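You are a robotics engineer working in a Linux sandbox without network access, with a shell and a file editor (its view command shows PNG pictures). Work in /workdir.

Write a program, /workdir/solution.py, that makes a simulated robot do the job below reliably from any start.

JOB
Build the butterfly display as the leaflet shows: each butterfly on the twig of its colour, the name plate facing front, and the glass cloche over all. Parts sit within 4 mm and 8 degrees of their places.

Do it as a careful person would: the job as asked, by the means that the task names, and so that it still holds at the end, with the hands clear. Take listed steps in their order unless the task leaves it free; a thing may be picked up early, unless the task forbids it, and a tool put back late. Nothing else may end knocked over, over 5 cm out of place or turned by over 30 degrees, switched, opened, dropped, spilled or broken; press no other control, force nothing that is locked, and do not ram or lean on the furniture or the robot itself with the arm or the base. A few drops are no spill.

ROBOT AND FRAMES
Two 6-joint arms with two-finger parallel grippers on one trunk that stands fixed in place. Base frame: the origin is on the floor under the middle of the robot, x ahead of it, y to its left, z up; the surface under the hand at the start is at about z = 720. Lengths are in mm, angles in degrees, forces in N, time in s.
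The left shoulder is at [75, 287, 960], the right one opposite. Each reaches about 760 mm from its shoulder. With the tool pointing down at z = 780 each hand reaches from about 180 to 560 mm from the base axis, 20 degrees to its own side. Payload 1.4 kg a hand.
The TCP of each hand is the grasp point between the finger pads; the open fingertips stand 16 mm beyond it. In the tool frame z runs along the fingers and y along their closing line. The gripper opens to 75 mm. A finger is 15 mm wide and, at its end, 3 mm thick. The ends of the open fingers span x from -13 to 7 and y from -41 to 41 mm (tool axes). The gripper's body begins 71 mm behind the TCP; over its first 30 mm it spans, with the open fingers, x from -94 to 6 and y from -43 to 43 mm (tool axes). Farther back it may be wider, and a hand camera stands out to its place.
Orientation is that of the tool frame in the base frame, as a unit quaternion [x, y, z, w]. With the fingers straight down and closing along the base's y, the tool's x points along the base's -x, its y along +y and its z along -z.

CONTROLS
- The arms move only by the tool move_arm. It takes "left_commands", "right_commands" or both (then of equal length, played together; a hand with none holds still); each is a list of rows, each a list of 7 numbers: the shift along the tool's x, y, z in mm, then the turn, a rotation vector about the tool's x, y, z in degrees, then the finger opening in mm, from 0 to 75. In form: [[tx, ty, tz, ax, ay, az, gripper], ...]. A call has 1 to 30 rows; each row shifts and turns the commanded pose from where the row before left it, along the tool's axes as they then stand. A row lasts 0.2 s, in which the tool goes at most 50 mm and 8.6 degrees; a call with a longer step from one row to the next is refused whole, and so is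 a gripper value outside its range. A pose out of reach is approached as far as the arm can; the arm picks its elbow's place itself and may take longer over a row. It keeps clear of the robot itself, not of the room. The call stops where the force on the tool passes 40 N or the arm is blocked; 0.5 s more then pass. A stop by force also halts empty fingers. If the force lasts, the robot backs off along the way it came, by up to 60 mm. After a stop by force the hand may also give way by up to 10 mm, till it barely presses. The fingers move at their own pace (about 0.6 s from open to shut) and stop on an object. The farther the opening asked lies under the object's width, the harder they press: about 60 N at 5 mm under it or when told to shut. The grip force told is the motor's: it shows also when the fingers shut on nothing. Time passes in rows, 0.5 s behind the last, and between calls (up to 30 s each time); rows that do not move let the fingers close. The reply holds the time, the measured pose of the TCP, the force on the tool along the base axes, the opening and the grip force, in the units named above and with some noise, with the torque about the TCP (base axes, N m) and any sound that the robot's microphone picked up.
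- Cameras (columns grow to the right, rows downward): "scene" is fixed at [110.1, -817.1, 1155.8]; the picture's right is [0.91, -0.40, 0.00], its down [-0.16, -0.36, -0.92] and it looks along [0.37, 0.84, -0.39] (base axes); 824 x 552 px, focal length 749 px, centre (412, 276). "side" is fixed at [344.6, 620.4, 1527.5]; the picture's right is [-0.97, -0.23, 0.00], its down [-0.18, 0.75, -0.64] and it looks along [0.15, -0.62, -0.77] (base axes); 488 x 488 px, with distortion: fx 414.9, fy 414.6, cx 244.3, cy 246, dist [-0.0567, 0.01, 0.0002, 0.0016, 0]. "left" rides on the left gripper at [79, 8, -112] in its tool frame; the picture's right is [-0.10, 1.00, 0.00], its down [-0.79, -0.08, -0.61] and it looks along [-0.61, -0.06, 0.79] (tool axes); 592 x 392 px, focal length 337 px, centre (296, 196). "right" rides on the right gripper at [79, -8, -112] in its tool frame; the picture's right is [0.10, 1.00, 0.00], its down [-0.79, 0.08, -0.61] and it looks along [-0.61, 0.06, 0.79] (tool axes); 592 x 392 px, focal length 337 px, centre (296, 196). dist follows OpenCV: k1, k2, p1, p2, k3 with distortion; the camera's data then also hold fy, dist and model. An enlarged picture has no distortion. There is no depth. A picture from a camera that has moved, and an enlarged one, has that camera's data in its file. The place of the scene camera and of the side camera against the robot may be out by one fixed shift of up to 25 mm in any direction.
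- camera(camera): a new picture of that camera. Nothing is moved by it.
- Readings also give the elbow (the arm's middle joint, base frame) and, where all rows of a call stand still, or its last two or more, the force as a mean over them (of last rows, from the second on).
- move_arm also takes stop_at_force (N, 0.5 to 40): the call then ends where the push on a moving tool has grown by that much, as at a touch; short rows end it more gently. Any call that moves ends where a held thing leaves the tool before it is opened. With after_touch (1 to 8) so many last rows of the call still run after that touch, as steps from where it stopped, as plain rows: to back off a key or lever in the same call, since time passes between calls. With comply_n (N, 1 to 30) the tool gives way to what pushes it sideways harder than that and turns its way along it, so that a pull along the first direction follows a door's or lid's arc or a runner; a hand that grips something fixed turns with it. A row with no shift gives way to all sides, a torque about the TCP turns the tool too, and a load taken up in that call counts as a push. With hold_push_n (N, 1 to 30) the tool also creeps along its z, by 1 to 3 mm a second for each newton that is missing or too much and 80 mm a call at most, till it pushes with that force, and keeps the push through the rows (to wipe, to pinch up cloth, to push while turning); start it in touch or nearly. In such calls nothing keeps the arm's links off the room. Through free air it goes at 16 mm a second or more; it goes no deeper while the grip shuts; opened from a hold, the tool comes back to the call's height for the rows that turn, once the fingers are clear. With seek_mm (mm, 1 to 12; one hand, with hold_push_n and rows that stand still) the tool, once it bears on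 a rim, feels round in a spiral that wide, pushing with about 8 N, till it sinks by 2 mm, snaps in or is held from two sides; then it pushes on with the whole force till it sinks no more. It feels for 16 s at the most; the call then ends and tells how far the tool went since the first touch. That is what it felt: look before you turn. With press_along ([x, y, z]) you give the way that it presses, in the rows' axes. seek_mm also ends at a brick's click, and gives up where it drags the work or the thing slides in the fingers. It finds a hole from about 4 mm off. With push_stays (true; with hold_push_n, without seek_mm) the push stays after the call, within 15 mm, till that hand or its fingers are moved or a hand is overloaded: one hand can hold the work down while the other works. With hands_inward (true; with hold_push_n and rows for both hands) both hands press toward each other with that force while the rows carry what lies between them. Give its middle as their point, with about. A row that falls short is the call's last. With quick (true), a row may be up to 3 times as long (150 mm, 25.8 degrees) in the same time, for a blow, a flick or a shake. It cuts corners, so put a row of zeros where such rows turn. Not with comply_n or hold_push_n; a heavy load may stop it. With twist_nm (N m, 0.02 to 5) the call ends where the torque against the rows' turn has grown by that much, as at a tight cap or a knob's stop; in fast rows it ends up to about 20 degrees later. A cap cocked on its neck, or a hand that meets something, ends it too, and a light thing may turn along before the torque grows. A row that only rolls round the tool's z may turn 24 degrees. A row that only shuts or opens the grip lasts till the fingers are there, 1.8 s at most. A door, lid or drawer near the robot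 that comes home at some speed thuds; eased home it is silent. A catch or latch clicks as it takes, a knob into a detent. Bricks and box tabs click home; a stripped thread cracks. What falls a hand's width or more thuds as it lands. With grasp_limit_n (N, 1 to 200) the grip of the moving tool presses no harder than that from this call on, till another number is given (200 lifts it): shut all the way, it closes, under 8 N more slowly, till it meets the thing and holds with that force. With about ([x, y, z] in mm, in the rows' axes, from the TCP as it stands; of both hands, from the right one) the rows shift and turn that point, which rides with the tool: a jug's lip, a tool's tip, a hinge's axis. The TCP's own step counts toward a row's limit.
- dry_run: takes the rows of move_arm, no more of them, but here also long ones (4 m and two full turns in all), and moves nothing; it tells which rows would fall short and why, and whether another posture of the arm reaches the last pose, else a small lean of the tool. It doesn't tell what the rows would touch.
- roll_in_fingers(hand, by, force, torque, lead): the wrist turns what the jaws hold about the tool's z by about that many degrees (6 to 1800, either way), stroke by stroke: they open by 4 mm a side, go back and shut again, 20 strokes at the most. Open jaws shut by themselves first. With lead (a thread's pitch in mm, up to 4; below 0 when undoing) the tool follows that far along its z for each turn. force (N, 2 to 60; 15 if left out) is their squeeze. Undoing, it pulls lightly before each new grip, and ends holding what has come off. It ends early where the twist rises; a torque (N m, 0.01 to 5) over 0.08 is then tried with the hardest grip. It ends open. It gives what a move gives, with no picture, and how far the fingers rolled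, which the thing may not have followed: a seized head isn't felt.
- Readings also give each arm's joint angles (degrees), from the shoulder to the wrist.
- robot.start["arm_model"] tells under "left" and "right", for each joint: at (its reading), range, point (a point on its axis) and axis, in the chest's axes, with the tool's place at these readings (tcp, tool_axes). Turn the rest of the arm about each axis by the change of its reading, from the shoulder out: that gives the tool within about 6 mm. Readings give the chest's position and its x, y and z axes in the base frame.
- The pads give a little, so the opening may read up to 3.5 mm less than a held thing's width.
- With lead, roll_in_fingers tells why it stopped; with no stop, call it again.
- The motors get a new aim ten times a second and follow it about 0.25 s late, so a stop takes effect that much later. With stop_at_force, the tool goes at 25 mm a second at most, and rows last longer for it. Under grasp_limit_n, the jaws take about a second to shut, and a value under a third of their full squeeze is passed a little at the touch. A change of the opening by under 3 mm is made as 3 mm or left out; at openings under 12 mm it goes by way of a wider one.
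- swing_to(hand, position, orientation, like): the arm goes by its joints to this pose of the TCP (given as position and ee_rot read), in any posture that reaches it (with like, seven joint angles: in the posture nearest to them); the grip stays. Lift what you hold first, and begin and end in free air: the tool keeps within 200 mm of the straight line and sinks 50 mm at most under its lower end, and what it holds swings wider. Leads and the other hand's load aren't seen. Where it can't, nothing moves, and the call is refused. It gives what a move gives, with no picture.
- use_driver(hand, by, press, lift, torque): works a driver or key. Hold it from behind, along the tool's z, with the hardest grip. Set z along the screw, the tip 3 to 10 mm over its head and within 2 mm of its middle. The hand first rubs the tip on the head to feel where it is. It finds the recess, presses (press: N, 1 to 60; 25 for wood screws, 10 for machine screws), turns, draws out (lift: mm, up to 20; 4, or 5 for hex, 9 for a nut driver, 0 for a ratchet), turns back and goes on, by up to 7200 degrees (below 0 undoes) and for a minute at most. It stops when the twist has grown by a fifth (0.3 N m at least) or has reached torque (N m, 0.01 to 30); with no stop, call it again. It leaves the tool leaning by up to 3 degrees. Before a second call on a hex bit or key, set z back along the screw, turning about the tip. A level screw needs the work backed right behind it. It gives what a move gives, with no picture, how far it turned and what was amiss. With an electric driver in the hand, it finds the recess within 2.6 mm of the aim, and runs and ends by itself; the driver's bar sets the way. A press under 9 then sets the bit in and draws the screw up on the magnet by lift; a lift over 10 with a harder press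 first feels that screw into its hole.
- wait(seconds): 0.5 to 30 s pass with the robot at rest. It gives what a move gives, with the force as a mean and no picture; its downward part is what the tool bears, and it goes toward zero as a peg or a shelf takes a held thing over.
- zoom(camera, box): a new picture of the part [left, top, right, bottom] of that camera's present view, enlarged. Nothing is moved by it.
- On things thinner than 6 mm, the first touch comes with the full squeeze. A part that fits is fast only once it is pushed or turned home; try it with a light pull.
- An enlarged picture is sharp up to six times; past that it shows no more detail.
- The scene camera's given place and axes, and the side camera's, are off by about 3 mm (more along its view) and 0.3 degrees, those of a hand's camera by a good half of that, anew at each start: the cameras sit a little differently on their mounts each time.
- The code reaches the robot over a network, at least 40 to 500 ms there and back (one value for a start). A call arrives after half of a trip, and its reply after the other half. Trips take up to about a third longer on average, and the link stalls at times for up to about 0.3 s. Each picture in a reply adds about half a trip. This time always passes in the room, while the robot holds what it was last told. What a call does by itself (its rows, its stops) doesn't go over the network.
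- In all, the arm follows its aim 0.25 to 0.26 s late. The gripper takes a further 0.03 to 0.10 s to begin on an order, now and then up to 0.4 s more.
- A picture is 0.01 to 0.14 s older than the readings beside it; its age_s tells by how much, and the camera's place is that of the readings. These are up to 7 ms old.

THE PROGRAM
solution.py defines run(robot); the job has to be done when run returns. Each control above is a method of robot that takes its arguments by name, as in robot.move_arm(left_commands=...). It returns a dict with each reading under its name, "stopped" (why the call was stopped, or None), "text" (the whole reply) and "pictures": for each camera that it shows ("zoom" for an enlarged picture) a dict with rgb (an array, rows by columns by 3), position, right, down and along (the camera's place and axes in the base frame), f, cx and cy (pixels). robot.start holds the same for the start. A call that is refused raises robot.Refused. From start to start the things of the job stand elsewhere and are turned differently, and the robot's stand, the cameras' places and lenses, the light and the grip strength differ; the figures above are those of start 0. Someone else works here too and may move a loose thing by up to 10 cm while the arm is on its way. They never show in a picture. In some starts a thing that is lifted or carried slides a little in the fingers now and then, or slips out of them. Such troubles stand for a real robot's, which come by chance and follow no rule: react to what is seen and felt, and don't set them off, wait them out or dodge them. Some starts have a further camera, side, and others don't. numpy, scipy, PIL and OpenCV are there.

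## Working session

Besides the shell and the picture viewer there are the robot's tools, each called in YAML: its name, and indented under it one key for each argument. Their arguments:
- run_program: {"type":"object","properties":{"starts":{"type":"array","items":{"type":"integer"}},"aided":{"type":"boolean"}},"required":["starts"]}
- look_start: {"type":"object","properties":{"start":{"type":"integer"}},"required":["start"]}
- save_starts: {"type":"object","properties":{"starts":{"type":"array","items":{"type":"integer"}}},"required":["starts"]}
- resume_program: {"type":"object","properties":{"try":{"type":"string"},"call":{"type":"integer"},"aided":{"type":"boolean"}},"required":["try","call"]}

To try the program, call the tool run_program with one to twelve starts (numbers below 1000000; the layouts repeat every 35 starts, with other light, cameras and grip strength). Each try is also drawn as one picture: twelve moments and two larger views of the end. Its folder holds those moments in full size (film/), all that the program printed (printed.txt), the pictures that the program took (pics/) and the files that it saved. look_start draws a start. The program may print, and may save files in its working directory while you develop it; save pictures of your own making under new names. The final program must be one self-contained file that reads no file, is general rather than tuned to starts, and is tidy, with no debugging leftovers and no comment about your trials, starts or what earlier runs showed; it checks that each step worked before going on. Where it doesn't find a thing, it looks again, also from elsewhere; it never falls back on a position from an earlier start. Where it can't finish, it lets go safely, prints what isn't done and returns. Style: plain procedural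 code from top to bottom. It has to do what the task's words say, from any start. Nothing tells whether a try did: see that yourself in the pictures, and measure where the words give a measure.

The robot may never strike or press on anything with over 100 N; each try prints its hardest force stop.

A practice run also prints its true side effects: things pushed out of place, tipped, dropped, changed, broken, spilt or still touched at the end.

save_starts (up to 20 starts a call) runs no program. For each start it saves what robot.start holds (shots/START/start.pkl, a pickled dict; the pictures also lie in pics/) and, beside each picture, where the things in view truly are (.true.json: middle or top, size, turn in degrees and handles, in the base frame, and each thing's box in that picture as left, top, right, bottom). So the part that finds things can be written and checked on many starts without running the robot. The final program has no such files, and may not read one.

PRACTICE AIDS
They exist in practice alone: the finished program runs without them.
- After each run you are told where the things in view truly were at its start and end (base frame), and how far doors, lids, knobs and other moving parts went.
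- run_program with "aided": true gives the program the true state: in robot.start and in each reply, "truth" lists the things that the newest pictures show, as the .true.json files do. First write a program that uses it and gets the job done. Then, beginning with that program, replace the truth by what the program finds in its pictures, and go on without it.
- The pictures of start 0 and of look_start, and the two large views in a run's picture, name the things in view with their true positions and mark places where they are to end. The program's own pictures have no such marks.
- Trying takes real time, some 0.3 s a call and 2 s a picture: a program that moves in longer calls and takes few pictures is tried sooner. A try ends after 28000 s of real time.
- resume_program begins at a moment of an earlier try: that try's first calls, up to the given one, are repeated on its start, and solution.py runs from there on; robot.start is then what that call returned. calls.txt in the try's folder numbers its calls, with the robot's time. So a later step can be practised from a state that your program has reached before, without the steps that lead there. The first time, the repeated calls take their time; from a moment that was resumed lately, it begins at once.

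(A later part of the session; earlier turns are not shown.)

```bash
cd /workdir && cat src/f_finding.py
```

```text
# ----------------------------------------------------------------- finding

BUTTERFLIES = [colour + " butterfly" for colour in (*LOWER_SLEEVES, *UPPER_SLEEVES)]
KEY_COLOURS = {"lower branch": ("green", "blue", "orange"), "upper branch": ("purple", "teal", "pink"),
               "toadstool": ("red",), "snail": ("shell",), "fir cone": ("scales",), "name plate": ("gold",),
               **{name: (name.split()[0], "brown") for name in BUTTERFLIES}}
LEFT_PLACES = [(60, 180), (-130, 190), (-140, 380), (-40, 480)]
RIGHT_PLACES = [(-110, -30), (0, -170), (-50, -330)]
ALL_PLACES = [(x, y) for x in (-150, 50) for y in range(-400, 501, 180)]
LIKELY, SURE = 0.38, 0.55
STANDING, TIGHT = (3, 3, 1, 0.1, 0.1, 0.1), (0.3, 0.04)
NEAR, FAR = (2.5, 1.5, 0.8, 0.6), (8, 6, 4, 2.5, 1.5, 0.8)
FRONT = np.array([-1.0, 0.0, 0.0])
HOLDERS = {"name plate": shift([(-140, 0, -31)]),
           **dict.fromkeys(BUTTERFLIES, shift([(*at, -31.4) for at in RACK_HOLES]))}
ATTITUDES = frame(Rotation.random(900, 0).as_matrix())
UPRIGHTS = spin(2, np.arange(0, 360, 10.0))
STABLE_TILTS = {"fir cone": (0, 90), "snail": (0, 90), "toadstool": (0, 76, 156)}


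def attitudes_of(name):
    """Sets of attitudes in which a part may lie."""
    if name in STABLE_TILTS:
        return [turns @ spin(1, tilt) for tilt in STABLE_TILTS[name]
                for turns in np.split(UPRIGHTS, 3 if tilt == 90 else 1)]
    return [UPRIGHTS, ATTITUDES]


def plausibility(name, pose):
    """Below 1 for a pose in which a part would not rest by itself."""
    unsteady = min(abs(tilt_of(pose) - tilt) for tilt in STABLE_TILTS.get(name, [tilt_of(pose)]))
    return np.interp(unsteady, (15, 35), (1, 0.75))


def middle_of(name, pose):
    return apply(pose, SHAPES[name]["middle"])


def in_sight(picture, points, blockers=()):
    seen = inside(picture, project(picture, points))
    seen[seen] = ~unseen(picture, points[seen], blockers)
    return seen


def height_over_floor(name, poses):
    corners = SHAPES[name]["hull"]["corners"] @ np.swapaxes(poses[..., :3, :3], -1, -2) + poses[..., None, :3, 3]
    return (corners[..., 2] - floor_under(corners)).min(axis=-1)


def is_free(point, known):
    """Whether a point lies clear of the known things."""
    return all(norm(apply(pose, SHAPES[name]["cloud"]) - point).min() > 6
               for name, pose in known.items() if name != "tray")


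def glimpses(pictures, colour, size, known):
    """Points at which patches of a colour, about size mm across, line up in the pictures."""
    heights, lines = np.arange(-42, 150, 2.0), []
    alike = [(pose @ piece["middle"])[:3] for name, place in known.items()
             for piece, pose in placed_pieces(name, place) if piece["colour"] == colour]
    for picture in pictures:
        eye = picture["pose"][:3, 3]
        for ray, area in zip(*blobs(picture, colour, (0.3 * size / eye[2]) ** 2)):
            explained = any(norm(np.cross(point - eye, ray)) < 7 for point in alike)
            if ray[2] < -0.3 and area < (2 * size / eye[2]) ** 2 and not explained:
                lines.append(eye + np.outer((heights - eye[2]) / ray[2], ray))
    if not lines:
        return []
    points = np.concatenate(lines[:300])
    agreed, count = np.zeros(len(points)), np.full(len(points), 1.0)
    for picture in pictures:
        pixels, seen = project(picture, points)[None], in_sight(picture, points)
        blur = int(0.25 * size * picture["f"] / picture["pose"][2, 3])
        near, wide = (likeness(picture, colour, pixels, each)[0] for each in (blur, 6 * blur + 3))
        agreed, count = agreed + seen * (near - wide), count + seen
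    scores = (agreed / count * (np.abs(points[:, 0] + 10) < 280) * (np.abs(points[:, 1]) < 650)
              * ((points[:, 2] < 45) | (norm(points[:, :2]) < 110)))
    chosen = []
    for index in np.argsort(-scores)[:1500]:
        point = points[index]
        if scores[index] > 0.1 and len(chosen) < 6 and all(norm(point - each) > size for each in chosen):
            if is_free(point, known):
                chosen.append(point)
    return chosen


def wing_colour(pictures, name, pose, spot_sets):
    """The colour that most of a butterfly's wing spots show, if any shows clearly."""
    wings = [spots[(colours == name.split()[0]) & (spots[:, 6] > 0)] for spots, colours in spot_sets]
    votes = {colour: colour_scores(pictures, [(spots, np.full(len(spots), colour)) for spots in wings],
                                   pose[None], 0.5)[0] for colour in (*LOWER_SLEEVES, *UPPER_SLEEVES)}
    return max(votes, key=votes.get) if max(votes.values()) > 0.3 else None


def rating_of(name, fit, blockers):
    """From 0 to 1, how well the pictures bear out a fitted part's outline and each of its colours."""
    pictures, pose = fit["pictures"], fit["pose"]
    spot_sets = [spots_in_sight(picture, name, pose, blockers) for picture in pictures]
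    shares = [(max(agreed[0], 0) + 3) / (seen[0] + 5)
              for colour, (agreed, seen) in colour_tallies(pictures, spot_sets, pose[None], 0.5).items()
              if colour not in FAINT] or [0.6]
    rating = np.sqrt(np.exp(np.mean(np.log(shares))) * fit["support"])
    if name in BUTTERFLIES:
        rating *= {name.split()[0]: 1, None: 0.75}.get(wing_colour(pictures, name, pose, spot_sets), 0.4)
    return rating


def match(cell, pictures, name, pose, doubt, slack=(0.9, 0.15)):
    """Fits a part near a pose to the pictures; gives its pose and a rating from 0 to 1."""
    blockers = standing_pieces(cell, [name])
    fits = [fit_edges(pictures, name, start, doubt, blockers, slack=slack)
            for start in (pose, search(pictures, name, [pose], doubt, blockers)[0])]
    return max(((fit["pose"], rating_of(name, fit, blockers)) for fit in fits), key=lambda guess: guess[1])


def note_move(cell, name, change):
    """Notes that a thing has moved, and with it all that is seated on it."""
    cell["poses"][name] = change @ cell["poses"][name]
    for part in cell["done"]:
        if SEATS[part][0] == name and part in cell["poses"]:
            note_move(cell, part, change)


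def host_fit(pictures, host, pose, blockers, reaches=NEAR):
    """Fits the cameras to a host that stands at a pose; a branch may have turned in its socket."""
    return fit_edges(pictures, host, pose, (0.1, 0.1, 0.1, 0.3, 0.3, 2 if host in STANDS else 0.3),
                     blockers, reaches, (reaches[0] / 2, 0.15))


def registered(cell, pictures, host, blockers=()):
    """The pictures with their cameras placed by a host that they show; None if they do not show it."""
    known, blockers = cell["poses"][host], standing_pieces(cell, [host]) + list(blockers)
    yaws, enough, fits = ((0, -4, 4, -8, 8), 0.5, []) if host in STANDS else ((0,), 0.35, [])
    for picture in pictures:
        best = dict(support=enough, pose=known, pictures=[picture])
        for reaches, yaw in itertools.product((NEAR, FAR), yaws):
            if best["support"] < 0.72:
                fit = host_fit([picture], host, known @ spin(2, yaw), blockers, reaches)
                fit["support"] -= 0.04 * (yaw != 0) + 0.12 * (reaches is FAR)
                best = max(best, fit, key=lambda each: each["support"])
        fits.append(best)
    best = max(fits, key=lambda each: each["support"])
    if best["support"] == enough:
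        return None
    fit = host_fit([each["pictures"][0] for each in fits], host, best["pose"], blockers)
    if host in STANDS:
        note_move(cell, host, known @ spin(2, turn_of(inv(known) @ fit["pose"])[2]) @ inv(known))
    return [dict(view, pose=cell["poses"][host] @ inv(fit["pose"]) @ view["pose"]) for view in fit["pictures"]]


def follow_leads(cell, pictures, name, leads):
    """The poses that (point, seed poses) leads come to, with their ratings, best first."""
    found = []
    for point, seeds in leads:
        views = [picture for picture in pictures if in_sight(picture, point[None])[0]]
        views = sorted(views, key=lambda view: norm(view["pose"][:3, 3] - point))[:4]
        if name in STABLE_TILTS and views and norm(point[:2]) > 110:
            way = unit(sum(unit(view["pose"][:3, 3] - point) for view in views))
            seeds = np.r_[seeds, shift(np.outer(-height_over_floor(name, seeds), way / way[2])) @ seeds]
        heights = height_over_floor(name, seeds)
        seeds = seeds[(heights > -8) & ((heights < 20) | (norm(point[:2]) < 110))]
        if len(seeds) and views:
            doubt = (2, 8) if len(seeds) > 1 else (1, 2)
            found.append((*search(views, name, seeds, doubt, rounds=5, count=160), views))
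    found = sorted(found, key=lambda guess: -guess[1])[:5]
    found = [match(cell, views, name, pose, (2, 6)) for pose, _, views in found]
    return sorted(((pose, rating * plausibility(name, pose)) for pose, rating in found), key=lambda guess: -guess[1])


def guesses(cell, pictures, name):
    """Poses that a part may have anywhere in these pictures, with their ratings, best first."""
    if name == "cloche":
        return [cloche_guess(cell, pictures)]
    found = follow_leads(cell, pictures, name, [(middle_of(name, pose), pose[None]) for pose in HOLDERS.get(name, ())])
    known = {other: pose for other, pose in cell["poses"].items() if other not in (name, "cloche")}
    for colour in KEY_COLOURS[name]:
        if found and found[0][1] > 0.68:
            break
        corners = np.concatenate([piece["corners"] for piece in SHAPES[name]["pieces"] if piece["colour"] == colour])
        key, size = (corners.min(axis=0) + corners.max(axis=0)) / 2, min(np.ptp(corners, axis=0).max(), 25)
        leads = [(point, shift(point) @ turns @ shift(-key))
                 for point in glimpses(pictures, colour, size, known) for turns in attitudes_of(name)]
        found += [guess for guess in follow_leads(cell, pictures, name, leads)
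                  if is_free(middle_of(name, guess[0]), known)]
        found.sort(key=lambda guess: -guess[1])
    return found


def cloche_guess(cell, pictures):
    """The pose of the cloche upright on the tray, found by its rim, and its rating."""
    places = shift(sheet((-150, 100, TRAY), (330, 0, 0), (0, 430, 0), 4))
    scores = colour_scores(pictures, [SPOTS["cloche"]] * len(pictures), places, 3)
    pose, _ = search(pictures, "cloche", places[np.argsort(-scores)[:25]], (2, 2, 0.5, 0, 0, 0))
    return match(cell, pictures, "cloche", pose, STANDING)


def nearer_arm(cell, point):
    return min(cell["arms"].values(), key=lambda arm: norm(apply(arm["mount"], SHOULDER[arm["hand"]]) - point))


def survey(cell, places, count, side=np.zeros(3)):
    """Wide pictures of these places on the table."""
    pictures = []
    for place in places:
        point = np.r_[place, -20.0]
        pictures += look_at(cell, nearer_arm(cell, point), point, 150, count, (340, 400), side)
    return pictures


def take_stock(cell):
    """Looks over the tray and notes where each part lies, or seems to."""
    pictures = survey(cell, LEFT_PLACES, 2)
    pose, rating = cloche_guess(cell, pictures)
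    if rating > SURE - 0.1:
        cell["poses"]["cloche"] = pose
    pictures += survey(cell, RIGHT_PLACES, 2, FRONT)
    for name in sorted(KEY_COLOURS, key=lambda name: name in RINGS):
        for pose, rating in guesses(cell, pictures, name)[:1]:
            if rating > LIKELY:
                cell["poses"][name] = pose


def inspect(cell, name, pose):
    """Looks closely at a place where a part should be; tells whether it is there."""
    point, host = middle_of(name, pose), SEATS[name][0]
    arm, side = nearer_arm(cell, point), pose[:3, :3] @ FRONT * (name in HOLDERS)
    if name == "cloche":
        pictures = look_at(cell, arm, pose[:3, 3], 105, 3, (300, 350, 400, 450))
    else:
        pictures = look_at(cell, arm, point, SHAPES[name]["radius"] + 25, 2 + (name in RINGS), (200, 250, 320),
                           -side if side[2] < -0.4 else side)
    near = host in cell["poses"] and norm(seat_of(cell, name)[:3, 3] - pose[:3, 3]) < 15
    if near:
        pictures = registered(cell, pictures, host, placed_pieces(name, pose)) or pictures
    pose, rating = match(cell, pictures, name, pose, STANDING if name == "cloche" and not near else (2, 5))
    if rating * plausibility(name, pose) < (SURE if near else 0.72):
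        pose, rating = max([(pose, rating * plausibility(name, pose))] + guesses(cell, pictures, name),
                           key=lambda guess: guess[1])
    if name in RINGS and tilt_of(pose) < 22 and not near:
        pose = moved(pose, np.r_[0, 0, 0, turn_of(swing(pose[:3, 2], UP))], middle_of(name, pose))
    sure = rating > SURE - 0.1 * (name == "cloche")
    if sure:
        cell["poses"][name] = pose
    return sure


def locate(cell, name):
    """Makes sure where a part lies: where it was last seen, else round there, else anywhere."""
    if name in cell["poses"]:
        last = cell["poses"].pop(name)
        cell["hints"][name] = middle_of(name, last)[:2]
        if inspect(cell, name, last):
            return
    hint = cell["hints"].get(name, (-40, -250 if name in HOLDERS else 300))
    for place in [hint] + sorted(ALL_PLACES, key=lambda place: norm(np.subtract(place, hint))):
        for pose, rating in guesses(cell, survey(cell, [place], 3), name)[:2]:
            if rating > LIKELY and inspect(cell, name, pose):
                return
    raise Trouble("it was not found")
```

```bash
cd /workdir && cat src/g_planning.py
```

```text
# ---------------------------------------------------------------- planning

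def grips_for(*holds):
    """Ways to hold a part, from (point, width, fingertips' reach past it, cost, headings, pitches)."""
    rows = np.array([(*point, width, bite, cost + abs(pitch) / 15, yaw, pitch)
                     for point, width, bite, cost, headings, pitches in holds
                     for yaw in headings for pitch in pitches], float)
    width, bite, cost, yaw, pitch = rows[:, 3:].T
    return dict(tools=shift(rows[:, :3]) @ pointing(yaw, pitch) @ shift(np.outer(bite - 16, UP)),
                widths=width, costs=cost)


def sleeve_holds(sleeves):
    return [((*polar(radius, angle), top - 5), 12.2, 3, 6 * (radius > 0), range(0, 360, 15), range(-135, 136, 15))
            for radius, angle, top in sleeves.values()]


AROUND, LEANS, FINE_LEANS = range(0, 360, 10), range(-130, 131, 10), range(-130, 131, 5)
GRIPS = {
    "fir cone": grips_for(((0, 0, 23), 20.6, 5, 0, AROUND, LEANS)),
    "toadstool": grips_for(((0, 0, 33), 25, 5, 0, AROUND, LEANS),
                           ((0, 0, 17), 12.5, 3, 0, AROUND, [*range(-170, -89, 10), *range(90, 181, 10)])),
    "snail": grips_for(((0, 0, 20), 20, 4, 0, AROUND, LEANS)),
    "name plate": grips_for(((0, 0, 22), 5, 5, 0, (90, -90), FINE_LEANS),
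                            ((0, 0, 20), 56, -1, 8, (0, 180), FINE_LEANS),
                            ((0, 0, 20), 56, -4, 9, (0, 180), FINE_LEANS)),
    "lower branch": grips_for(((0, 0, 52), 27, 8, 0, AROUND, LEANS), *sleeve_holds(LOWER_SLEEVES)),
    "upper branch": grips_for(((0, 0, 47), 19, 5, 2, AROUND, LEANS), *sleeve_holds(UPPER_SLEEVES)),
    "cloche": grips_for(((0, 0, 202), 26, 7, 0, AROUND, range(-90, 91, 5))),
    **dict.fromkeys(BUTTERFLIES, grips_for(*[
        ((0, 0, height), 12, bite, cost + extra, headings, FINE_LEANS)
        for height, bite, cost in ((17, 2, 0), (18.5, 2, 1), (18, 0, 2))
        for headings, extra in (((90, -90), 0), ((79, 101, -79, -101), 1.5), ((0, 12, -12, 180, 168, -168), 6))])),
}
# what each part sits on, where on that, and how deep it goes in
SEATS = {
    **{name: ("base", shift(*at, -8), 8) for name, at in RINGS.items()},
    "name plate": ("base", shift(SLOT_X, 0, -8), 8),
    "lower branch": ("base", shift(TRUNK_X, 0, -13.3), 13.3),
    "upper branch": ("lower branch", shift(0, 0, 50.2), 13.8),
    **{colour + " butterfly": (host, shift(*polar(radius, angle), top - 12), 12)
       for host, sleeves in (("lower branch", LOWER_SLEEVES), ("upper branch", UPPER_SLEEVES))
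       for colour, (radius, angle, top) in sleeves.items()},
    "cloche": ("base", shift(0, 0, -12), 9),
}
ROUND = (*RINGS, "cloche")
LYING_TILT = {"lower branch": 35, "upper branch": 0, "fir cone": 90, "snail": 90, "toadstool": 76}
# the holders on the tray that take each part, and the steps in degrees in which it fits them
SOCKETS = {"name plate": (HOLDERS["name plate"], 180),
           **dict.fromkeys(STANDS, (shift([(*at, -32) for at in STANDS.values()]), 90)),
           **{name: (HOLDERS[name], 20) for name in BUTTERFLIES}}
HAND_CORNERS = np.concatenate([apply(place, piece["corners"]) for piece, place in hand_pieces(30)])
BACK_OFF, LIFT, CLOCHE_LIFT, SPARE_OPENING = 45.0, 35.0, 200.0, 14.0
TIGHTEST, NEVER = -2.5, -999.0


def seat_of(cell, name):
    host, place, _ = SEATS[name]
    return cell["poses"][host] @ place


def true_seat(cell, name):
    """A part's seat with each branch in the middle of its play."""
    host, place, _ = SEATS[name]
    return (true_seat(cell, host) if host in STANDS else cell["poses"][host]) @ place


def holder_of(cell, name):
    return next((arm for arm in cell["arms"].values() if arm["holds"] == name), None)


def reach_merits(cell, name, pose, tools):
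    """For each hand and grip, 0 or less: how far the joints stay from their limits at this pose."""
    tools = pose @ tools
    above = np.flatnonzero((tools[:, 2, :3] @ HAND_CORNERS.T).min(axis=1) + tools[:, 2, 3] > TABLE)
    lift = shift(0, 0, CLOCHE_LIFT if name == "cloche" else LIFT)
    stages = np.array([tools[above], tools[above] @ shift(0, 0, -BACK_OFF), lift @ tools[above]])
    merits = np.full((2, len(tools)), NEVER)
    for side, hand in enumerate(HANDS):
        room = joint_room(rough_joints(cell["arms"][hand], stages)).min(axis=0)
        merits[side, above] = np.where(room > 1, np.minimum(room, 12) - 12, NEVER)
    return merits


def fits_hand(name, tool, width):
    """Whether the shut hand touches a part only with its pads."""
    own = apply(inv(tool), SHAPES[name]["cloud"])
    return all(depth_in(piece, own - place[:3, 3]).max() < -0.1 for piece, place in hand_pieces(width + 2))


def gap_at(arm, tool, width, cloud):
    """The least gap round the shut hand at a pose, and round the open hand on its way there."""
    gap = 6.0
    for back, spare in ((0, 0), (0, SPARE_OPENING), (BACK_OFF / 3, SPARE_OPENING), (BACK_OFF, SPARE_OPENING)):
        if gap > TIGHTEST:
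            pieces = arm_pieces(arm, motor_joints(arm, tool @ shift(0, 0, -back)), width + spare)
            gap = min(gap, clearance(pieces if spare else pieces[:8], cloud, 6))
    return gap


def rocked(pose, yaws, tilts, yaw_cost):
    """A butterfly's pose turned on its pin and tipped toward the robot, each with its cost."""
    return [(shift(pose[:3, 3]) @ shift(0, 0, 10) @ spin(1, -tilt) @ shift(0, 0, -10) @ frame(pose[:3, :3])
             @ spin(2, yaw), yaw_cost * abs(yaw) + 1.5 * tilt) for yaw in yaws for tilt in tilts]


def starts_for(name, pose):
    """The poses that the grip may be aimed at, each with its cost."""
    return rocked(pose, (0,), (0, 4), 0) if name in BUTTERFLIES and tilt_of(pose) < 15 else [(pose, 0)]


def ends_for(name, seat):
    """The poses in which a part may go into its seat, each with its cost."""
    if name in BUTTERFLIES:
        return rocked(seat, (0, -3, 3), (0, 2), 1.2)
    return [(pose, 0) for pose in (seat @ UPRIGHTS if name in ROUND else [seat])]


def free_spots(cloud, radius):
    """Up to eight points of the tray, well apart, with more than this radius free round them."""
    spots, found = sheet((-150, -420, 0), (270, 0, 0), (0, 840, 0), 15), []
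    free = cKDTree(cloud[:2, (cloud[2] < 100) & (cloud[2] > TRAY + 1)].T).query(spots[:, :2])[0]
    while len(found) < 8 and free.max() > radius:
        found.append(spots[free.argmax()])
        free[norm(spots - found[-1]) < 90] = 0
    return found


def stopovers(cell, name, pose, cloud):
    """Where a part can be set down to be gripped anew: free holders and free places on the tray."""
    others = np.array([middle_of(other, place)[:2] for other, place in cell["poses"].items() if other != name])
    holders, step = SOCKETS.get(name, ((), 360))
    found = [place @ spin(2, yaw) for place in holders if norm(others - place[:2, 3]).min() > 40
             for yaw in range(0, 360, step)]
    attitudes = [frame(pose[:3, :3])] if name not in HOLDERS or tilt_of(pose) > 45 else []
    attitudes += [spin(1, LYING_TILT[name])] if name in LYING_TILT else []
    for spot in free_spots(cloud, SHAPES[name]["radius"] + 3):
        for attitude, yaw in itertools.product(attitudes, range(0, 360, 20)):
            placed = shift(spot) @ spin(2, yaw) @ attitude @ shift(-SHAPES[name]["middle"])
            found.append(shift(0, 0, -height_over_floor(name, placed)) @ placed)
    return [(pose, 0) for pose in found]


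def best_chain(merits, stages):
    """The best (from pose, to pose, grip) moves through stages of poses, with their merit."""
    totals, choices = np.zeros(len(stages[0])), []
    for here, there in zip(stages, stages[1:]):
        held = totals[:, None] + merits[here]
        placed = held.max(axis=0) + merits[there]
        grips, totals = placed.argmax(axis=1), placed.max(axis=1)
        choices.append((here, there, held[:, grips].argmax(axis=0), grips))
    index, chain = totals.argmax(), []
    for here, there, origins, grips in choices[::-1]:
        chain.insert(0, (here[origins[index]], there[index], grips[index]))
        index = origins[index]
    return totals.max(), chain


def plan(cell, name, regrip=False):
    """The next move of a part: into its seat, or to a stopover if no one grip will do."""
    cloud, holder = obstacles(cell, cell["arms"]["left"], [name]), holder_of(cell, name)
    tools, widths, costs = (GRIPS[name][key] for key in ("tools", "widths", "costs"))
    if holder:
        tools, widths, costs = np.r_[[inv(holder["held"])], tools], np.r_[holder["width"], widths], np.r_[0, costs]
    now = held_pose(holder) if holder else cell["poses"][name]
    poses, merits, checked = [], np.zeros((0, 2 * len(tools)), np.float32), set()

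    def add(options):
        nonlocal merits
        poses.extend(pose for pose, _ in options)
        rows = [(reach_merits(cell, name, pose, tools) - cost - costs / 2).ravel() for pose, cost in options]
        merits = np.vstack([merits, *rows], dtype=np.float32)
        return np.arange(len(poses) - len(options), len(poses))

    def check(row, column):
        side, grip = divmod(column, len(tools))
        checked.add((row, column))
        if not (holder and grip == 0) and not fits_hand(name, tools[grip], widths[grip]):
            merits[:, [grip, grip + len(tools)]] = NEVER
            return False
        gap = gap_at(cell["arms"][HANDS[side]], poses[row] @ tools[grip], widths[grip], cloud)
        merits[row, column] += 1 - 0.4 * (6 - gap) ** 2 + 8 * min(gap, 0) if gap > TIGHTEST else NEVER
        return gap > TIGHTEST

    def solve(stages):
        for effort in range(2500):
            merit, chain = best_chain(merits, stages)
            fresh = [(row, grip) for *rows, grip in chain for row in rows if (row, grip) not in checked]
            if merit < NEVER / 2 or not fresh:
                return merit - 20 * len(chain), chain
            if all(check(row, grip) for row, grip in fresh):
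                for row, grip in fresh:
                    merits[row, grip] += effort / 100
        return NEVER, []

    starts, ends = add(starts_for(name, now)), add(ends_for(name, seat_of(cell, name)))
    if holder:
        column = HANDS.index(holder["hand"]) * len(tools)
        merits[:, len(tools) - column] = merits[starts] = NEVER
        merits[0, column] = 0
        checked.add((0, column))
    merit, chain = (NEVER, []) if regrip else solve([starts, ends])
    if merit < -55 and not (merit > NEVER / 2 and (holder or name in HOLDERS)):
        stops = add(stopovers(cell, name, now, cloud))
        if holder:
            merits[stops, len(tools) - column] = NEVER
        for count in (1, 2):
            if len(stops) and merit < -55 - 45 * (count - 1):
                merit, chain = max((merit, chain), solve([starts] + [stops] * count + [ends]))
        if holder and len(stops) and merit < NEVER / 2:
            merit, chain = solve([starts, stops])
    if merit < NEVER / 2:
        raise Trouble("no grip reaches both the part and its seat")
    start, end, column = chain[0]
    side, grip = divmod(column, len(tools))
    return dict(hand=HANDS[side], tool=tools[grip], width=widths[grip], start=poses[start], end=poses[end],
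                final=end in ends, merit=merit)
```

```bash
cd /workdir && cat src/h_handling.py src/z_main.py
```

```text
# ---------------------------------------------------------------- handling

HOVER, SQUEEZE, CLOCHE_MASS = 12.0, 40, 0.35
KNOB, CLOCHE_STAGES = (0, 0, 201), (185, 150, 104, 60, 24)


def check_hold(cell, arm):
    """Notices when the fingers have lost their part, and notes where that was."""
    if arm["holds"] and not max(arm["gripped"] - 5, 1.5) < arm["width"] < arm["gripped"] + 5:
        cell["hints"][arm["holds"]] = tool_of(arm)[:2, 3]
        arm.update(holds=None, load=0.0)
        raise Trouble("it is not in the fingers")


def back_off(cell, arm):
    """Opens the fingers a little and draws the hand back along them."""
    set_fingers(cell, arm, min(max(arm["width"], arm["gripped"]) + SPARE_OPENING - 2, OPEN))
    tool = tool_of(arm)
    for back, speed in ((14, 0.15), (BACK_OFF, 0.4)):
        nudge(cell, arm, tool @ shift(0, 0, -back), speed=speed)


def lift(cell, arm, height):
    """Raises the held part straight up, slowly at first."""
    tool, done = tool_of(arm), 0
    while done < height:
        done = min(done + (40 if done else 16), height)
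        nudge(cell, arm, shift(0, 0, done) @ tool, speed=0.3 if done > 16 else 0.15)
        check_hold(cell, arm)


def take(cell, name, move):
    """Grips a part as planned, with last looks on the way, and lifts it."""
    arm, pose = cell["arms"][move["hand"]], cell["poses"][name]
    aim = inv(pose) @ move["start"]
    grip = aim @ move["tool"]
    point, radius, doubt = SHAPES[name]["middle"], SHAPES[name]["radius"] + 8, (1.5, 2)
    if name == "cloche":
        point, radius, doubt = KNOB, 35, (2.5, 0.1)
    arm.update(opening=min(move["width"] + SPARE_OPENING, OPEN), gripped=move["width"])
    travel(cell, arm, motor_joints(arm, pose @ grip @ shift(0, 0, -BACK_OFF)))
    for back in (BACK_OFF, 20):
        settle(cell, arm, pose @ grip @ shift(0, 0, -back), 2.5)
        pose, rating = match(cell, [photograph(cell, arm, apply(pose, point), radius)], name, pose, doubt)
        if rating < 0.3:
            raise Trouble("it is no longer where it was")
    cell["poses"][name] = pose
    settle(cell, arm, pose @ grip @ shift(0, 0, -7), 1.5, 2)
    settle(cell, arm, pose @ grip, 1.0)
    held = inv(tool_of(arm)) @ pose @ aim
    set_fingers(cell, arm, 0.0, grasp_limit_n=SQUEEZE)
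    if not max(move["width"] - 4.5, 1.5) < arm["width"] < move["width"] + 4:
        back_off(cell, arm)
        raise Trouble("the fingers did not shut on it")
    arm.update(holds=name, held=held, drift=np.zeros(3), gripped=arm["width"], load=CLOCHE_MASS * (name == "cloche"))
    cell["poses"].pop(name)
    lift(cell, arm, CLOCHE_LIFT if name == "cloche" else LIFT)


def watch(cell, arm, points, distances, other_eye):
    """Brings the other hand's camera to where it sees these points, across the view from another eye."""
    watcher, middle = other_arm(cell, arm), points.mean(axis=0)
    joints, eyes = viewpoints(watcher, middle, distances, (0, 12, 24, 34, 44, 54))
    blockers = standing_pieces(cell) + arm_pieces(arm, arm["joints"], arm["width"])
    blockers += placed_pieces(arm["holds"], held_pose(arm))
    blind = np.mean([hidden(point, eyes, blockers) for point in points], axis=0)
    views, other_view = unit(eyes - middle), unit(other_eye - middle)
    if arm["holds"] == "cloche":
        slant = 60 * (unit(views[:, :2]) @ unit(other_view[:2])) ** 2 + 60 * np.abs(views[:, 2] - 0.6)
    else:
        slant = 25 * (views @ other_view) ** 2 + 10 * views[:, 2]
    costs = (60 * blind + slant + norm(eyes - middle) / 25 + np.abs(joints - watcher["joints"]).max(axis=1) / 15
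             + RANDOM.uniform(0, 3, len(eyes)))
    go_to_best(cell, watcher, joints, costs, 35)


def watch_rim(cell, arm):
    """Brings the other hand's camera to a new side of the held cloche's rim."""
    watcher = other_arm(cell, arm)
    watch(cell, arm, apply(held_pose(arm), ring(82, 0, sides=12)) * (1, 1, 0.7), (340, 400, 460),
          (tool_of(watcher) @ watcher["camera"])[:3, 3])


def pictures_of(cell, arm, seat):
    """Pictures of the held part and its seat: by its own hand's camera, then by the other's."""
    name, pose, watcher = arm["holds"], held_pose(arm), other_arm(cell, arm)
    if name != "cloche":
        point = (middle_of(name, pose) + seat[:3, 3]) / 2
        return [photograph(cell, each, point, SHAPES[name]["radius"] + 25) for each in (arm, watcher)]
    point, radius = (pose[:3, 3] + seat[:3, 3]) / 2, 75 + 0.4 * (pose[2, 3] - seat[2, 3])
    pictures = [photograph(cell, arm, apply(pose, KNOB), 35), photograph(cell, watcher, point, radius)]
    watch_rim(cell, arm)
    return pictures + [photograph(cell, watcher, point, radius)]


def observe(cell, arm, host, place):
    """The held part's pose against its host as the cameras see it, and how far the arm's readings are out."""
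    name, read = arm["holds"], held_pose(arm)
    taken = pictures_of(cell, arm, cell["poses"][host] @ place)
    pictures = registered(cell, taken, host, placed_pieces(name, read))
    if not pictures and host != "tray":
        raise Trouble("the %s is not seen where it was" % host)
    pictures = pictures or taken
    drift = apply(pictures[0]["pose"] @ inv(taken[0]["pose"]), read[:3, 3]) - read[:3, 3]
    for picture in pictures[1:]:
        picture["other_arm"] = [(piece, shift(drift) @ pose) for piece, pose in picture["other_arm"]]
    doubt = np.array((3, 3, 3, 1.5, 1.5, 0.1) if name == "cloche" else (2, 2, 2, 4, 4, 0.2 if name in BUTTERFLIES else 4))
    pose, rating = match(cell, pictures, name, shift(drift - arm["drift"]) @ read, doubt, TIGHT)
    for widening in (2, 3, 4, 4):
        if rating < 0.48:
            wider = match(cell, pictures, name, shift(drift - arm["drift"]) @ read, widening * doubt, TIGHT)
            pose, rating = wider if wider[1] > rating + 0.08 else (pose, rating)
    if rating < 0.3:
        raise Trouble("it does not sit in the fingers as expected")
    return pose, drift


def measure(cell, arm, host, place):
    """Notes how the part is seen to sit in the fingers; gives the change in mm and degrees."""
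    before = held_pose(arm)
    pose, arm["drift"] = observe(cell, arm, host, place)
    arm["held"] = inv(tool_of(arm)) @ pose
    change = inv(before) @ pose
    return norm(change[:3, 3]), tilt_of(change)


def over(cell, arm, host, place, height):
    """The tool's pose that has the held part at a height over a place on a host."""
    return shift(0, 0, height) @ cell["poses"][host] @ place @ inv(arm["held"])


def line_up(cell, arm, host, place, entry):
    """Brings the held part just over a place on a host, as both cameras see it."""
    travel(cell, arm, motor_joints(arm, over(cell, arm, host, place, entry + HOVER + 8)))
    settle(cell, arm, over(cell, arm, host, place, entry + HOVER), 2.5, 2)
    watch(cell, arm, np.r_[apply(cell["poses"][host] @ place, ring(4, entry + 1, sides=5)),
                           apply(held_pose(arm), [(0, 0, -1), (0, 0, -5)])], (230, 280, 340, 420),
          (tool_of(arm) @ arm["camera"])[:3, 3])
    for index in range(5):
        distance, angle = measure(cell, arm, host, place)
        if angle > 10:
            raise Trouble("it has turned in the fingers")
        if index and distance < 1 and angle < 1.5:
            break
        settle(cell, arm, over(cell, arm, host, place, entry + 4.5), 1.2, 4)


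def line_up_cloche(cell, arm, place):
    """Lowers the cloche over the display by stages, each after looks at its rim from two sides."""
    offset = held_pose(arm)[:3, 3] - (cell["poses"]["base"] @ place)[:3, 3]
    height = offset[2] if norm(offset[:2]) < 20 else CLOCHE_STAGES[0]
    if norm(offset[:2]) >= 20:
        travel(cell, arm, motor_joints(arm, over(cell, arm, "base", place, height + 3)))
    watch_rim(cell, arm)
    for stage in [height] + [stage for stage in CLOCHE_STAGES if stage < height - 5]:
        for step in np.linspace(height, stage, int((height - stage) / 16) + 2)[1:]:
            settle(cell, arm, over(cell, arm, "base", place, step), 1.5, 3)
        for _ in range(4):
            if measure(cell, arm, "base", place)[0] < 2:
                break
            settle(cell, arm, over(cell, arm, "base", place, stage), 1.2, 4)
        height = stage


def sink(cell, arm, host, place, entry):
    """Lowers the held part into its seat, and sees at two depths that it is going in.

    Once it is in a branch, it turns that to the middle of its play.
    """
    def aim(goal, height, share):
        approach(cell, arm, shift(0, 0, height) @ goal @ inv(arm["held"]), share, 0.1)
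        check_hold(cell, arm)

    goal, leeway = cell["poses"][host] @ place, 4.5 if arm["holds"] == "cloche" else 2.5
    for index in range(10):
        offset = held_pose(arm)[:3, 3] - goal[:3, 3]
        if norm(offset[:2]) < 0.45 + 0.07 * index and entry - 0.5 < offset[2] < entry + 4:
            break
        aim(goal, entry + 2, 0.75)
    hovering = arm["command"]
    for depth, short in ((entry - 6, 2.0), (0, 0.8)):
        for share in (1.0, 0.8, 0.6):
            offset = held_pose(arm)[:3, 3] - goal[:3, 3]
            if offset[2] > depth + short and (norm(offset[:2]) < 3 or depth == 0):
                aim(goal, depth, share)
        offset = observe(cell, arm, host, place)[0][:3, 3] - (cell["poses"][host] @ place)[:3, 3]
        if norm(offset[:2]) > leeway or offset[2] > depth + 3.2:
            send(cell, arm, [hovering], 0.1)
            raise Trouble("it does not go in")
        goal = (true_seat(cell, host) if host in STANDS else cell["poses"][host]) @ place


def let_go(cell, arm, pose):
    """Releases the held part, which then has this pose."""
    cell["poses"][arm["holds"]] = pose
    arm.update(holds=None, load=0.0)
    back_off(cell, arm)


def put(cell, arm, move):
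    """Takes the held part to the end of a planned move and lets go of it there."""
    name = arm["holds"]
    host, entry = (SEATS[name][0], SEATS[name][2]) if move["final"] else ("tray", 0)
    place = inv(cell["poses"][host]) @ move["end"]
    if not move["final"] and tilt_of(place) < 1 and height_over_floor(name, place) > 2:
        entry = SEATS[name][2]
    if name == "cloche" and move["final"]:
        line_up_cloche(cell, arm, place)
    else:
        line_up(cell, arm, host, place, entry)
    if entry:
        sink(cell, arm, host, place, entry)
    else:
        settle(cell, arm, over(cell, arm, host, place, -0.5), 1, 3)
    let_go(cell, arm, cell["poses"][host] @ place)


def set_down(cell, arm):
    """Lays the held part on a free place of the tray as it is held, and lets go."""
    name, cloud = arm["holds"], obstacles(cell, arm)
    for spot in free_spots(cloud, 0):
        for yaw, pitch in itertools.product((0, 40, -40), (0, 20, 35)):
            tool = shift(spot) @ pointing(yaw, pitch)
            tool = shift(0, 0, max(-height_over_floor(name, tool @ arm["held"]), TRAY + 22)) @ tool
            if joint_room(rough_joints(arm, tool)) > 3 and gap_at(arm, tool, arm["width"], cloud) > 3:
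                if try_travel(cell, arm, motor_joints(arm, shift(0, 0, 25) @ tool)):
                    settle(cell, arm, tool, 1.5, 3)
                    return let_go(cell, arm, held_pose(arm))
    raise Trouble("there is no place to set it down")


def is_seated(cell, name):
    """Whether a part is in its seat; a part that has been tried often gets more of the tolerance."""
    error = inv(seat_of(cell, name)) @ cell["poses"][name]
    tilt, yaw, offset = tilt_of(error), abs(turn_of(error)[2]), error[:3, 3]
    if name == "cloche":
        return norm(offset[:2]) < 5 and offset[2] < 3.2 and tilt < 2
    if name in STANDS:
        return norm(offset) < 2.5 and tilt < 4 and yaw < 9
    askew = tilt / 2 if name in ROUND else max(tilt / 1.3, yaw)
    return norm(offset) < 2.5 and askew < min(4.5 + cell["tries"][name] / 2, 7)


def seen_seated(cell, pictures, name):
    """Whether these pictures show a part in its seat."""
    pictures = registered(cell, pictures, SEATS[name][0]) or pictures
    pose, rating = match(cell, pictures, name, cell["poses"][name], (1.5, 3), (0.5, 0.08))
    if rating > 0.4:
        cell["poses"][name] = pose
    return rating > 0.4 and is_seated(cell, name)


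def install(cell, name):
    """Moves a part once, into its seat or toward it; tells whether it is then seen seated."""
    locate(cell, name)
    if is_seated(cell, name):
        return True
    move = plan(cell, name)
    arm = cell["arms"][move["hand"]]
    try:
        take(cell, name, move)
    except Trouble:
        check_hold(cell, arm)
        if not arm["holds"]:
            raise
    for attempt in range(7):
        try:
            move = plan(cell, name, regrip=attempt > 4) if attempt else move
            put(cell, arm, move)
            break
        except Trouble as trouble:
            check_hold(cell, arm)
            if not arm["holds"]:
                raise
            print("%s: %s; trying again" % (name, trouble))
            if norm(held_pose(arm)[:2, 3] - move["end"][:2, 3]) < 25:
                height = CLOCHE_LIFT if name == "cloche" and attempt > 3 else 30
                lift(cell, arm, move["end"][2, 3] + height - held_pose(arm)[2, 3])
    else:
        set_down(cell, arm)
        return False
    if name == "cloche" or not move["final"]:
        return False
    point, radius = middle_of(name, move["end"]), SHAPES[name]["radius"] + 25
    return seen_seated(cell, [photograph(cell, each, point, radius) for each in cell["arms"].values()], name)


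# --------------------------------------------------------------------- job

STEPS = (("fir cone", "snail", "toadstool", "name plate"),
         ("lower branch",),
         ("blue butterfly", "white butterfly", "green butterfly", "orange butterfly"),
         ("upper branch",),
         ("pink butterfly", "yellow butterfly", "purple butterfly", "teal butterfly", "red butterfly"),
         ("cloche",))
TRIES = 12


def prepare(cell):
    """Finds the base, learns each arm's errors from it and looks where the parts are."""
    for arm in cell["arms"].values():
        follow(cell, arm, [arm["joints"], REST])
    find_base(cell)
    for hand in HANDS[::-1]:
        calibrate(cell, cell["arms"][hand])
        stand_back(cell, cell["arms"][hand])
    take_stock(cell)


def review(cell):
    """Looks over the display from both sides; small parts that are not seen seated are no longer done."""
    pictures, middle = [], apply(cell["poses"]["base"], (0, 0, 55))
    for arm in cell["arms"].values():
        pictures += look_at(cell, arm, middle, 110, 2, (280, 340, 400))
    follow_base(cell, pictures)
    cell["done"] = [name for name in cell["done"] if name in STANDS or seen_seated(cell, pictures, name)]


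def follow_base(cell, pictures):
    """Notes where the base stands, if the pictures show that it has been pushed."""
    known = cell["poses"]["base"]
    fit = fit_edges(pictures, "base", known, (6, 6, 0.1, 0.01, 0.01, 3), standing_pieces(cell, ["base"]), FAR)
    change = inv(known) @ fit["pose"]
    if fit["support"] > 0.6 and (norm(change[:2, 3]) > 2.5 or abs(turn_of(change)[2]) > 1.5):
        note_move(cell, "base", fit["pose"] @ inv(known))


def complete(cell, names):
    """Works on these parts until all are seated; a stubborn one waits while the others go in."""
    tries = cell["tries"]
    while any(name not in cell["done"] for name in names):
        name = min((name for name in names if name not in cell["done"]), key=lambda name: tries[name] // 4)
        if tries[name] >= TRIES:
            raise Trouble("the %s would not go into its place" % name)
        tries[name] += 1
        try:
            if install(cell, name):
                cell["done"].append(name)
                if name in STANDS:
                    seat = seat_of(cell, name)
                    cell["poses"][name] = seat @ spin(2, turn_of(inv(seat) @ cell["poses"][name])[2])
        except Trouble as trouble:
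            print("%s: %s" % (name, trouble))
            if holder_of(cell, name):
                raise


def run(robot):
    cell = dict(robot=robot, poses={}, hints={}, done=[], tries=dict.fromkeys(SEATS, 0),
                arms={hand: new_arm(robot.start, hand) for hand in HANDS})
    due = []
    try:
        prepare(cell)
        for step in STEPS:
            due += step
            complete(cell, due)
            if len(step) > 1:
                review(cell)
                complete(cell, due)
    except (Trouble, robot.Refused) as trouble:
        print("Stopped: %s." % trouble)
    for arm in cell["arms"].values():
        try:
            if arm["holds"]:
                set_down(cell, arm)
            stand_back(cell, arm)
        except (Trouble, robot.Refused) as trouble:
            print("The %s hand is not clear: %s." % (arm["hand"], trouble))
    missing = [name for step in STEPS for name in step if name not in cell["done"]]
    print("Not done: %s." % ", ".join(missing) if missing else "The display is complete.")
```

```bash
cd /workdir && cat sh.py lg.sh ed_.py devlib.py; cat pl2.py; cat ev.py; ls v | head -50; df -h /workdir | tail -1; free -m
```

```text
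# sh.py RUN START items...   item = #fit  or picture number
import sys
from devlib import *
r=(int(sys.argv[1]),int(sys.argv[2])); L=pickle.load(open(rundir(r)+'/log.pkl','rb')); out=[]; W=int(os.environ.get('W',592)); COLS=int(os.environ.get('C',3))
for it in sys.argv[3:]:
    if it[0]=='f':
        call,ns,bodies,cams=L['fits'][int(it[1:])]
        for n,cam in zip(ns,cams):
            p=pic(r,n); I=draw(p,bodies,(),1,cam) if not os.environ.get('RAW') else draw(p,[]); out.append((I,f'{it} p{n} {p["hand"]}'))
    else: p=pic(r,int(it)); out.append((draw(p,[]),f'p{it} {p["hand"]}'))
ims=[]
for I,t in out:
    I=cv2.resize(I,(W,W*392//592),interpolation=cv2.INTER_AREA if W<592 else cv2.INTER_CUBIC); cv2.putText(I,t,(4,14),0,.5,(0,255,255),1); ims.append(I)
while len(ims)%COLS: ims.append(ims[0]*0)
cv2.imwrite('/workdir/v/a.png',np.vstack([np.hstack(ims[i:i+COLS]) for i in range(0,len(ims),COLS)]))
# lg.sh RUN START FROMPATTERN
sed -n "/${3:-calibrate}/,\$p" runs/$(printf %03d $1)_start$2/log.txt | grep -v "^  \|^Trace" | sed 's/np.float64//g; s/array//g; s/  */ /g; s/\([0-9]\.[0-9][0-9]\)[0-9]*/\1/g; s/\[ /[/g; s/ \]/]/g; s/ butterfly//g; s/ ([0-9.]*s)$//' | cut -c1-${W:-190}
def sub(f,a,b,n=1):
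    f='/workdir/'+f if not f.startswith('/') else f
    s=open(f).read(); assert s.count(a)>=1,(f,a); open(f,'w').write(s.replace(a,b) if n==0 else s.replace(a,b,n))
A,B,C,D,E_,F,G,H,Z=['src/'+x+'.py' for x in 'a_geometry b_shapes c_vision d_motion e_looking f_finding g_planning h_handling z_main'.split()]
def func(f,name,text):
    import re
    f='/workdir/'+f; s=open(f).read(); a=s.index('def '+name+'('); m=re.search(r'\n\n\n(?=\S)',s[a:]); b=a+m.start() if m else len(s.rstrip('\n'))
    open(f,'w').write(s[:a]+text.strip('\n')+s[b:])
# development helpers on top of the production modules
import glob,pickle,time,sys,os
sys.path.insert(0,'/workdir')
for f in sorted(glob.glob('/workdir/src/*.py')): exec(compile(open(f).read(),f,'exec'))
from mont import mont
np.set_printoptions(precision=2,suppress=True,linewidth=170)
def draw(picture,bodies,blockers=(),scale=1,cam=None,crop=None):
    p=dict(picture); p['pose']=picture['pose'] if cam is None else cam
    I=np.clip(np.maximum(np.exp(p['log'])-.04,0)[:,:,::-1]**.75*255,0,255).astype('u1'); I=cv2.resize(I,None,fx=scale,fy=scale,interpolation=cv2.INTER_CUBIC)
    for b in bodies:
        oth=[x for o in bodies if o is not b for x in placed_pieces(o['name'],o['pose'])]
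        X=outline(p,b['name'],b['pose'],oth+list(blockers))[0]
        for u in (project(p,apply(b['pose'],X))+.5)*scale-.5: cv2.circle(I,tuple((u*4).astype(int)),4,(255,255,0),-1,cv2.LINE_AA,2)
    return I
def old(run):
    import meas
    out={}
    for n,p in meas.loadc(run).items():
        if p['cam'] not in HANDS: continue
        w=p['last'][p['cam']+'_width']
        out[n]=lambda p=p,w=w:picture_from(dict(p,rgb=meas.img(p)),p['T'],np.ones(3),[(a,p['tool'][p['cam']]@b) for a,b in hand_pieces(w)[:8]])
    return out
def show(pose): return np.r_[pose[:3,3],turn_of(pose)]
_ALL=[*FINGERS[-1],*FINGERS[1],*PALM,*ARM_PIECES.values()]
def rundir(r): return glob.glob(f'/workdir/runs/{r:03d}_*')[0] if isinstance(r,int) else f'/workdir/runs/{r[0]:03d}_start{r[1]}'
def numbers(r): return sorted(int(f[-8:-4]) for f in glob.glob(rundir(r)+'/p[0-9]*.pkl'))
def meta(r,n): return pickle.load(open(f'{rundir(r)}/p{n:04d}.pkl','rb'))
def pic(r,n,balance=None):
    m=meta(r,n); rgb=cv2.imread(f'{rundir(r)}/p{n:04d}.png')[:,:,::-1]
    p=picture_from(dict(m['shot'],rgb=rgb),m['pose'],m['point'],m['arms'][m['hand']]['balance'] if balance is None else balance,[(_ALL[i],inv(m['pose'])@b) for i,b in m['blockers'][:8]],[(_ALL[i],b) for i,b in m['blockers'][8:]]); p.update(n=n,hand=m['hand']); return p
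from devlib import *
def desc(T):
    y=heading(T[:,1])-90; d=spin(2,-y)@T
    return '%s y%.0f p%.0f'%((T@[0,0,12,1])[:3].round().astype(int),wrap(y),np.degrees(np.arctan2(d[0,2],-d[2,2])))
ORDER=['fir cone','snail','toadstool','name plate','lower branch']+[c+' butterfly' for c in('blue','white','green','orange')]+['upper branch']+[c+' butterfly' for c in('pink','yellow','purple','teal','red')]+['cloche']
def solve_part(cell,name,verbose=True):
    P=cell['poses']; out=[]; ok=False
    for k in range(4):
        t=time.time()
        try: m=plan(cell,name)
        except Trouble as e: out.append(name[:4]+' FAIL %.0fs'%(time.time()-t)); break
        out.append('%s %.0f%s %s'%(name[:4],m['merit']+20,m['hand'][0],desc(m['tool']))+('' if m['final'] else ' ->STOP%s t%.0f'%(middle_of(name,m['end']).round(),tilt_of(m['end'])))+(' %.0fs'%(time.time()-t) if time.time()-t>3 else ''))
        P[name]=m['end']
        if m['final']: ok=True; break
    P[name]=seat_of(cell,name); return ok,out
if __name__=='__main__':
  for s in map(int,sys.argv[1:]):
    cell=pickle.load(open(f'v/cell{s}.pkl','rb')); t=time.time(); out=[]
    for name in ORDER: out+=solve_part(cell,name)[1]
    print(s,'%.0fs'%(time.time()-t),' | '.join(out).replace('  ',' ').replace('[ ','['))
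from devlib import *
import layouts
NM={'snail':'snail shell','name plate':'butterfly name plate'}
def err(s,name,pose):
    t=layouts.table(s)[1].get(NM.get(name,name))
    if t is None: return '?'
    d=middle_of(name,pose)-t[0]; bad=norm(d)>8 or abs(tilt_of(pose)-t[2])>15
    return f"BAD d{d.round()} tilt {tilt_of(pose):.0f}/{t[2]}" if bad else ''
if __name__=='__main__':
  for r in [(16,0),(16,7),(16,9),(17,0),(17,7),(17,9),(17,15),(17,18)] if len(sys.argv)<2 else [(int(sys.argv[1]),int(x)) for x in sys.argv[2:]]:
    cell=dict(poses=dict(base=np.eye(4),tray=np.eye(4)))
    P=[pic(r,n) for n in [n for n in numbers(r) if n<100 and meta(r,n)['radius']==150][:14]]; t=time.time(); s=''
    for name in sorted(KEY_COLOURS, key=lambda name: name in RINGS):
        G=guesses(cell,P,name)
        s+=' %s %.2f%s'%(name[:3],G[0][1] if G else 0,err(r[1]%35,name,G[0][0]) if G else '')
        if G and G[0][1]>LIKELY: cell['poses'][name]=G[0][0]
    print(r,'%.0fs'%(time.time()-t),s)
D.pkl
a.png
b.png
c.png
cell1.pkl
cell11.pkl
cell13.pkl
cell15.pkl
cell18.pkl
cell2.pkl
cell7.pkl
sight.pkl
/dev/vda        252G  3.9G   78G   5% /
               total        used        free      shared  buff/cache   available
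Mem:            3984         291        3750          13         134        3693
Swap:              0           0           0
```

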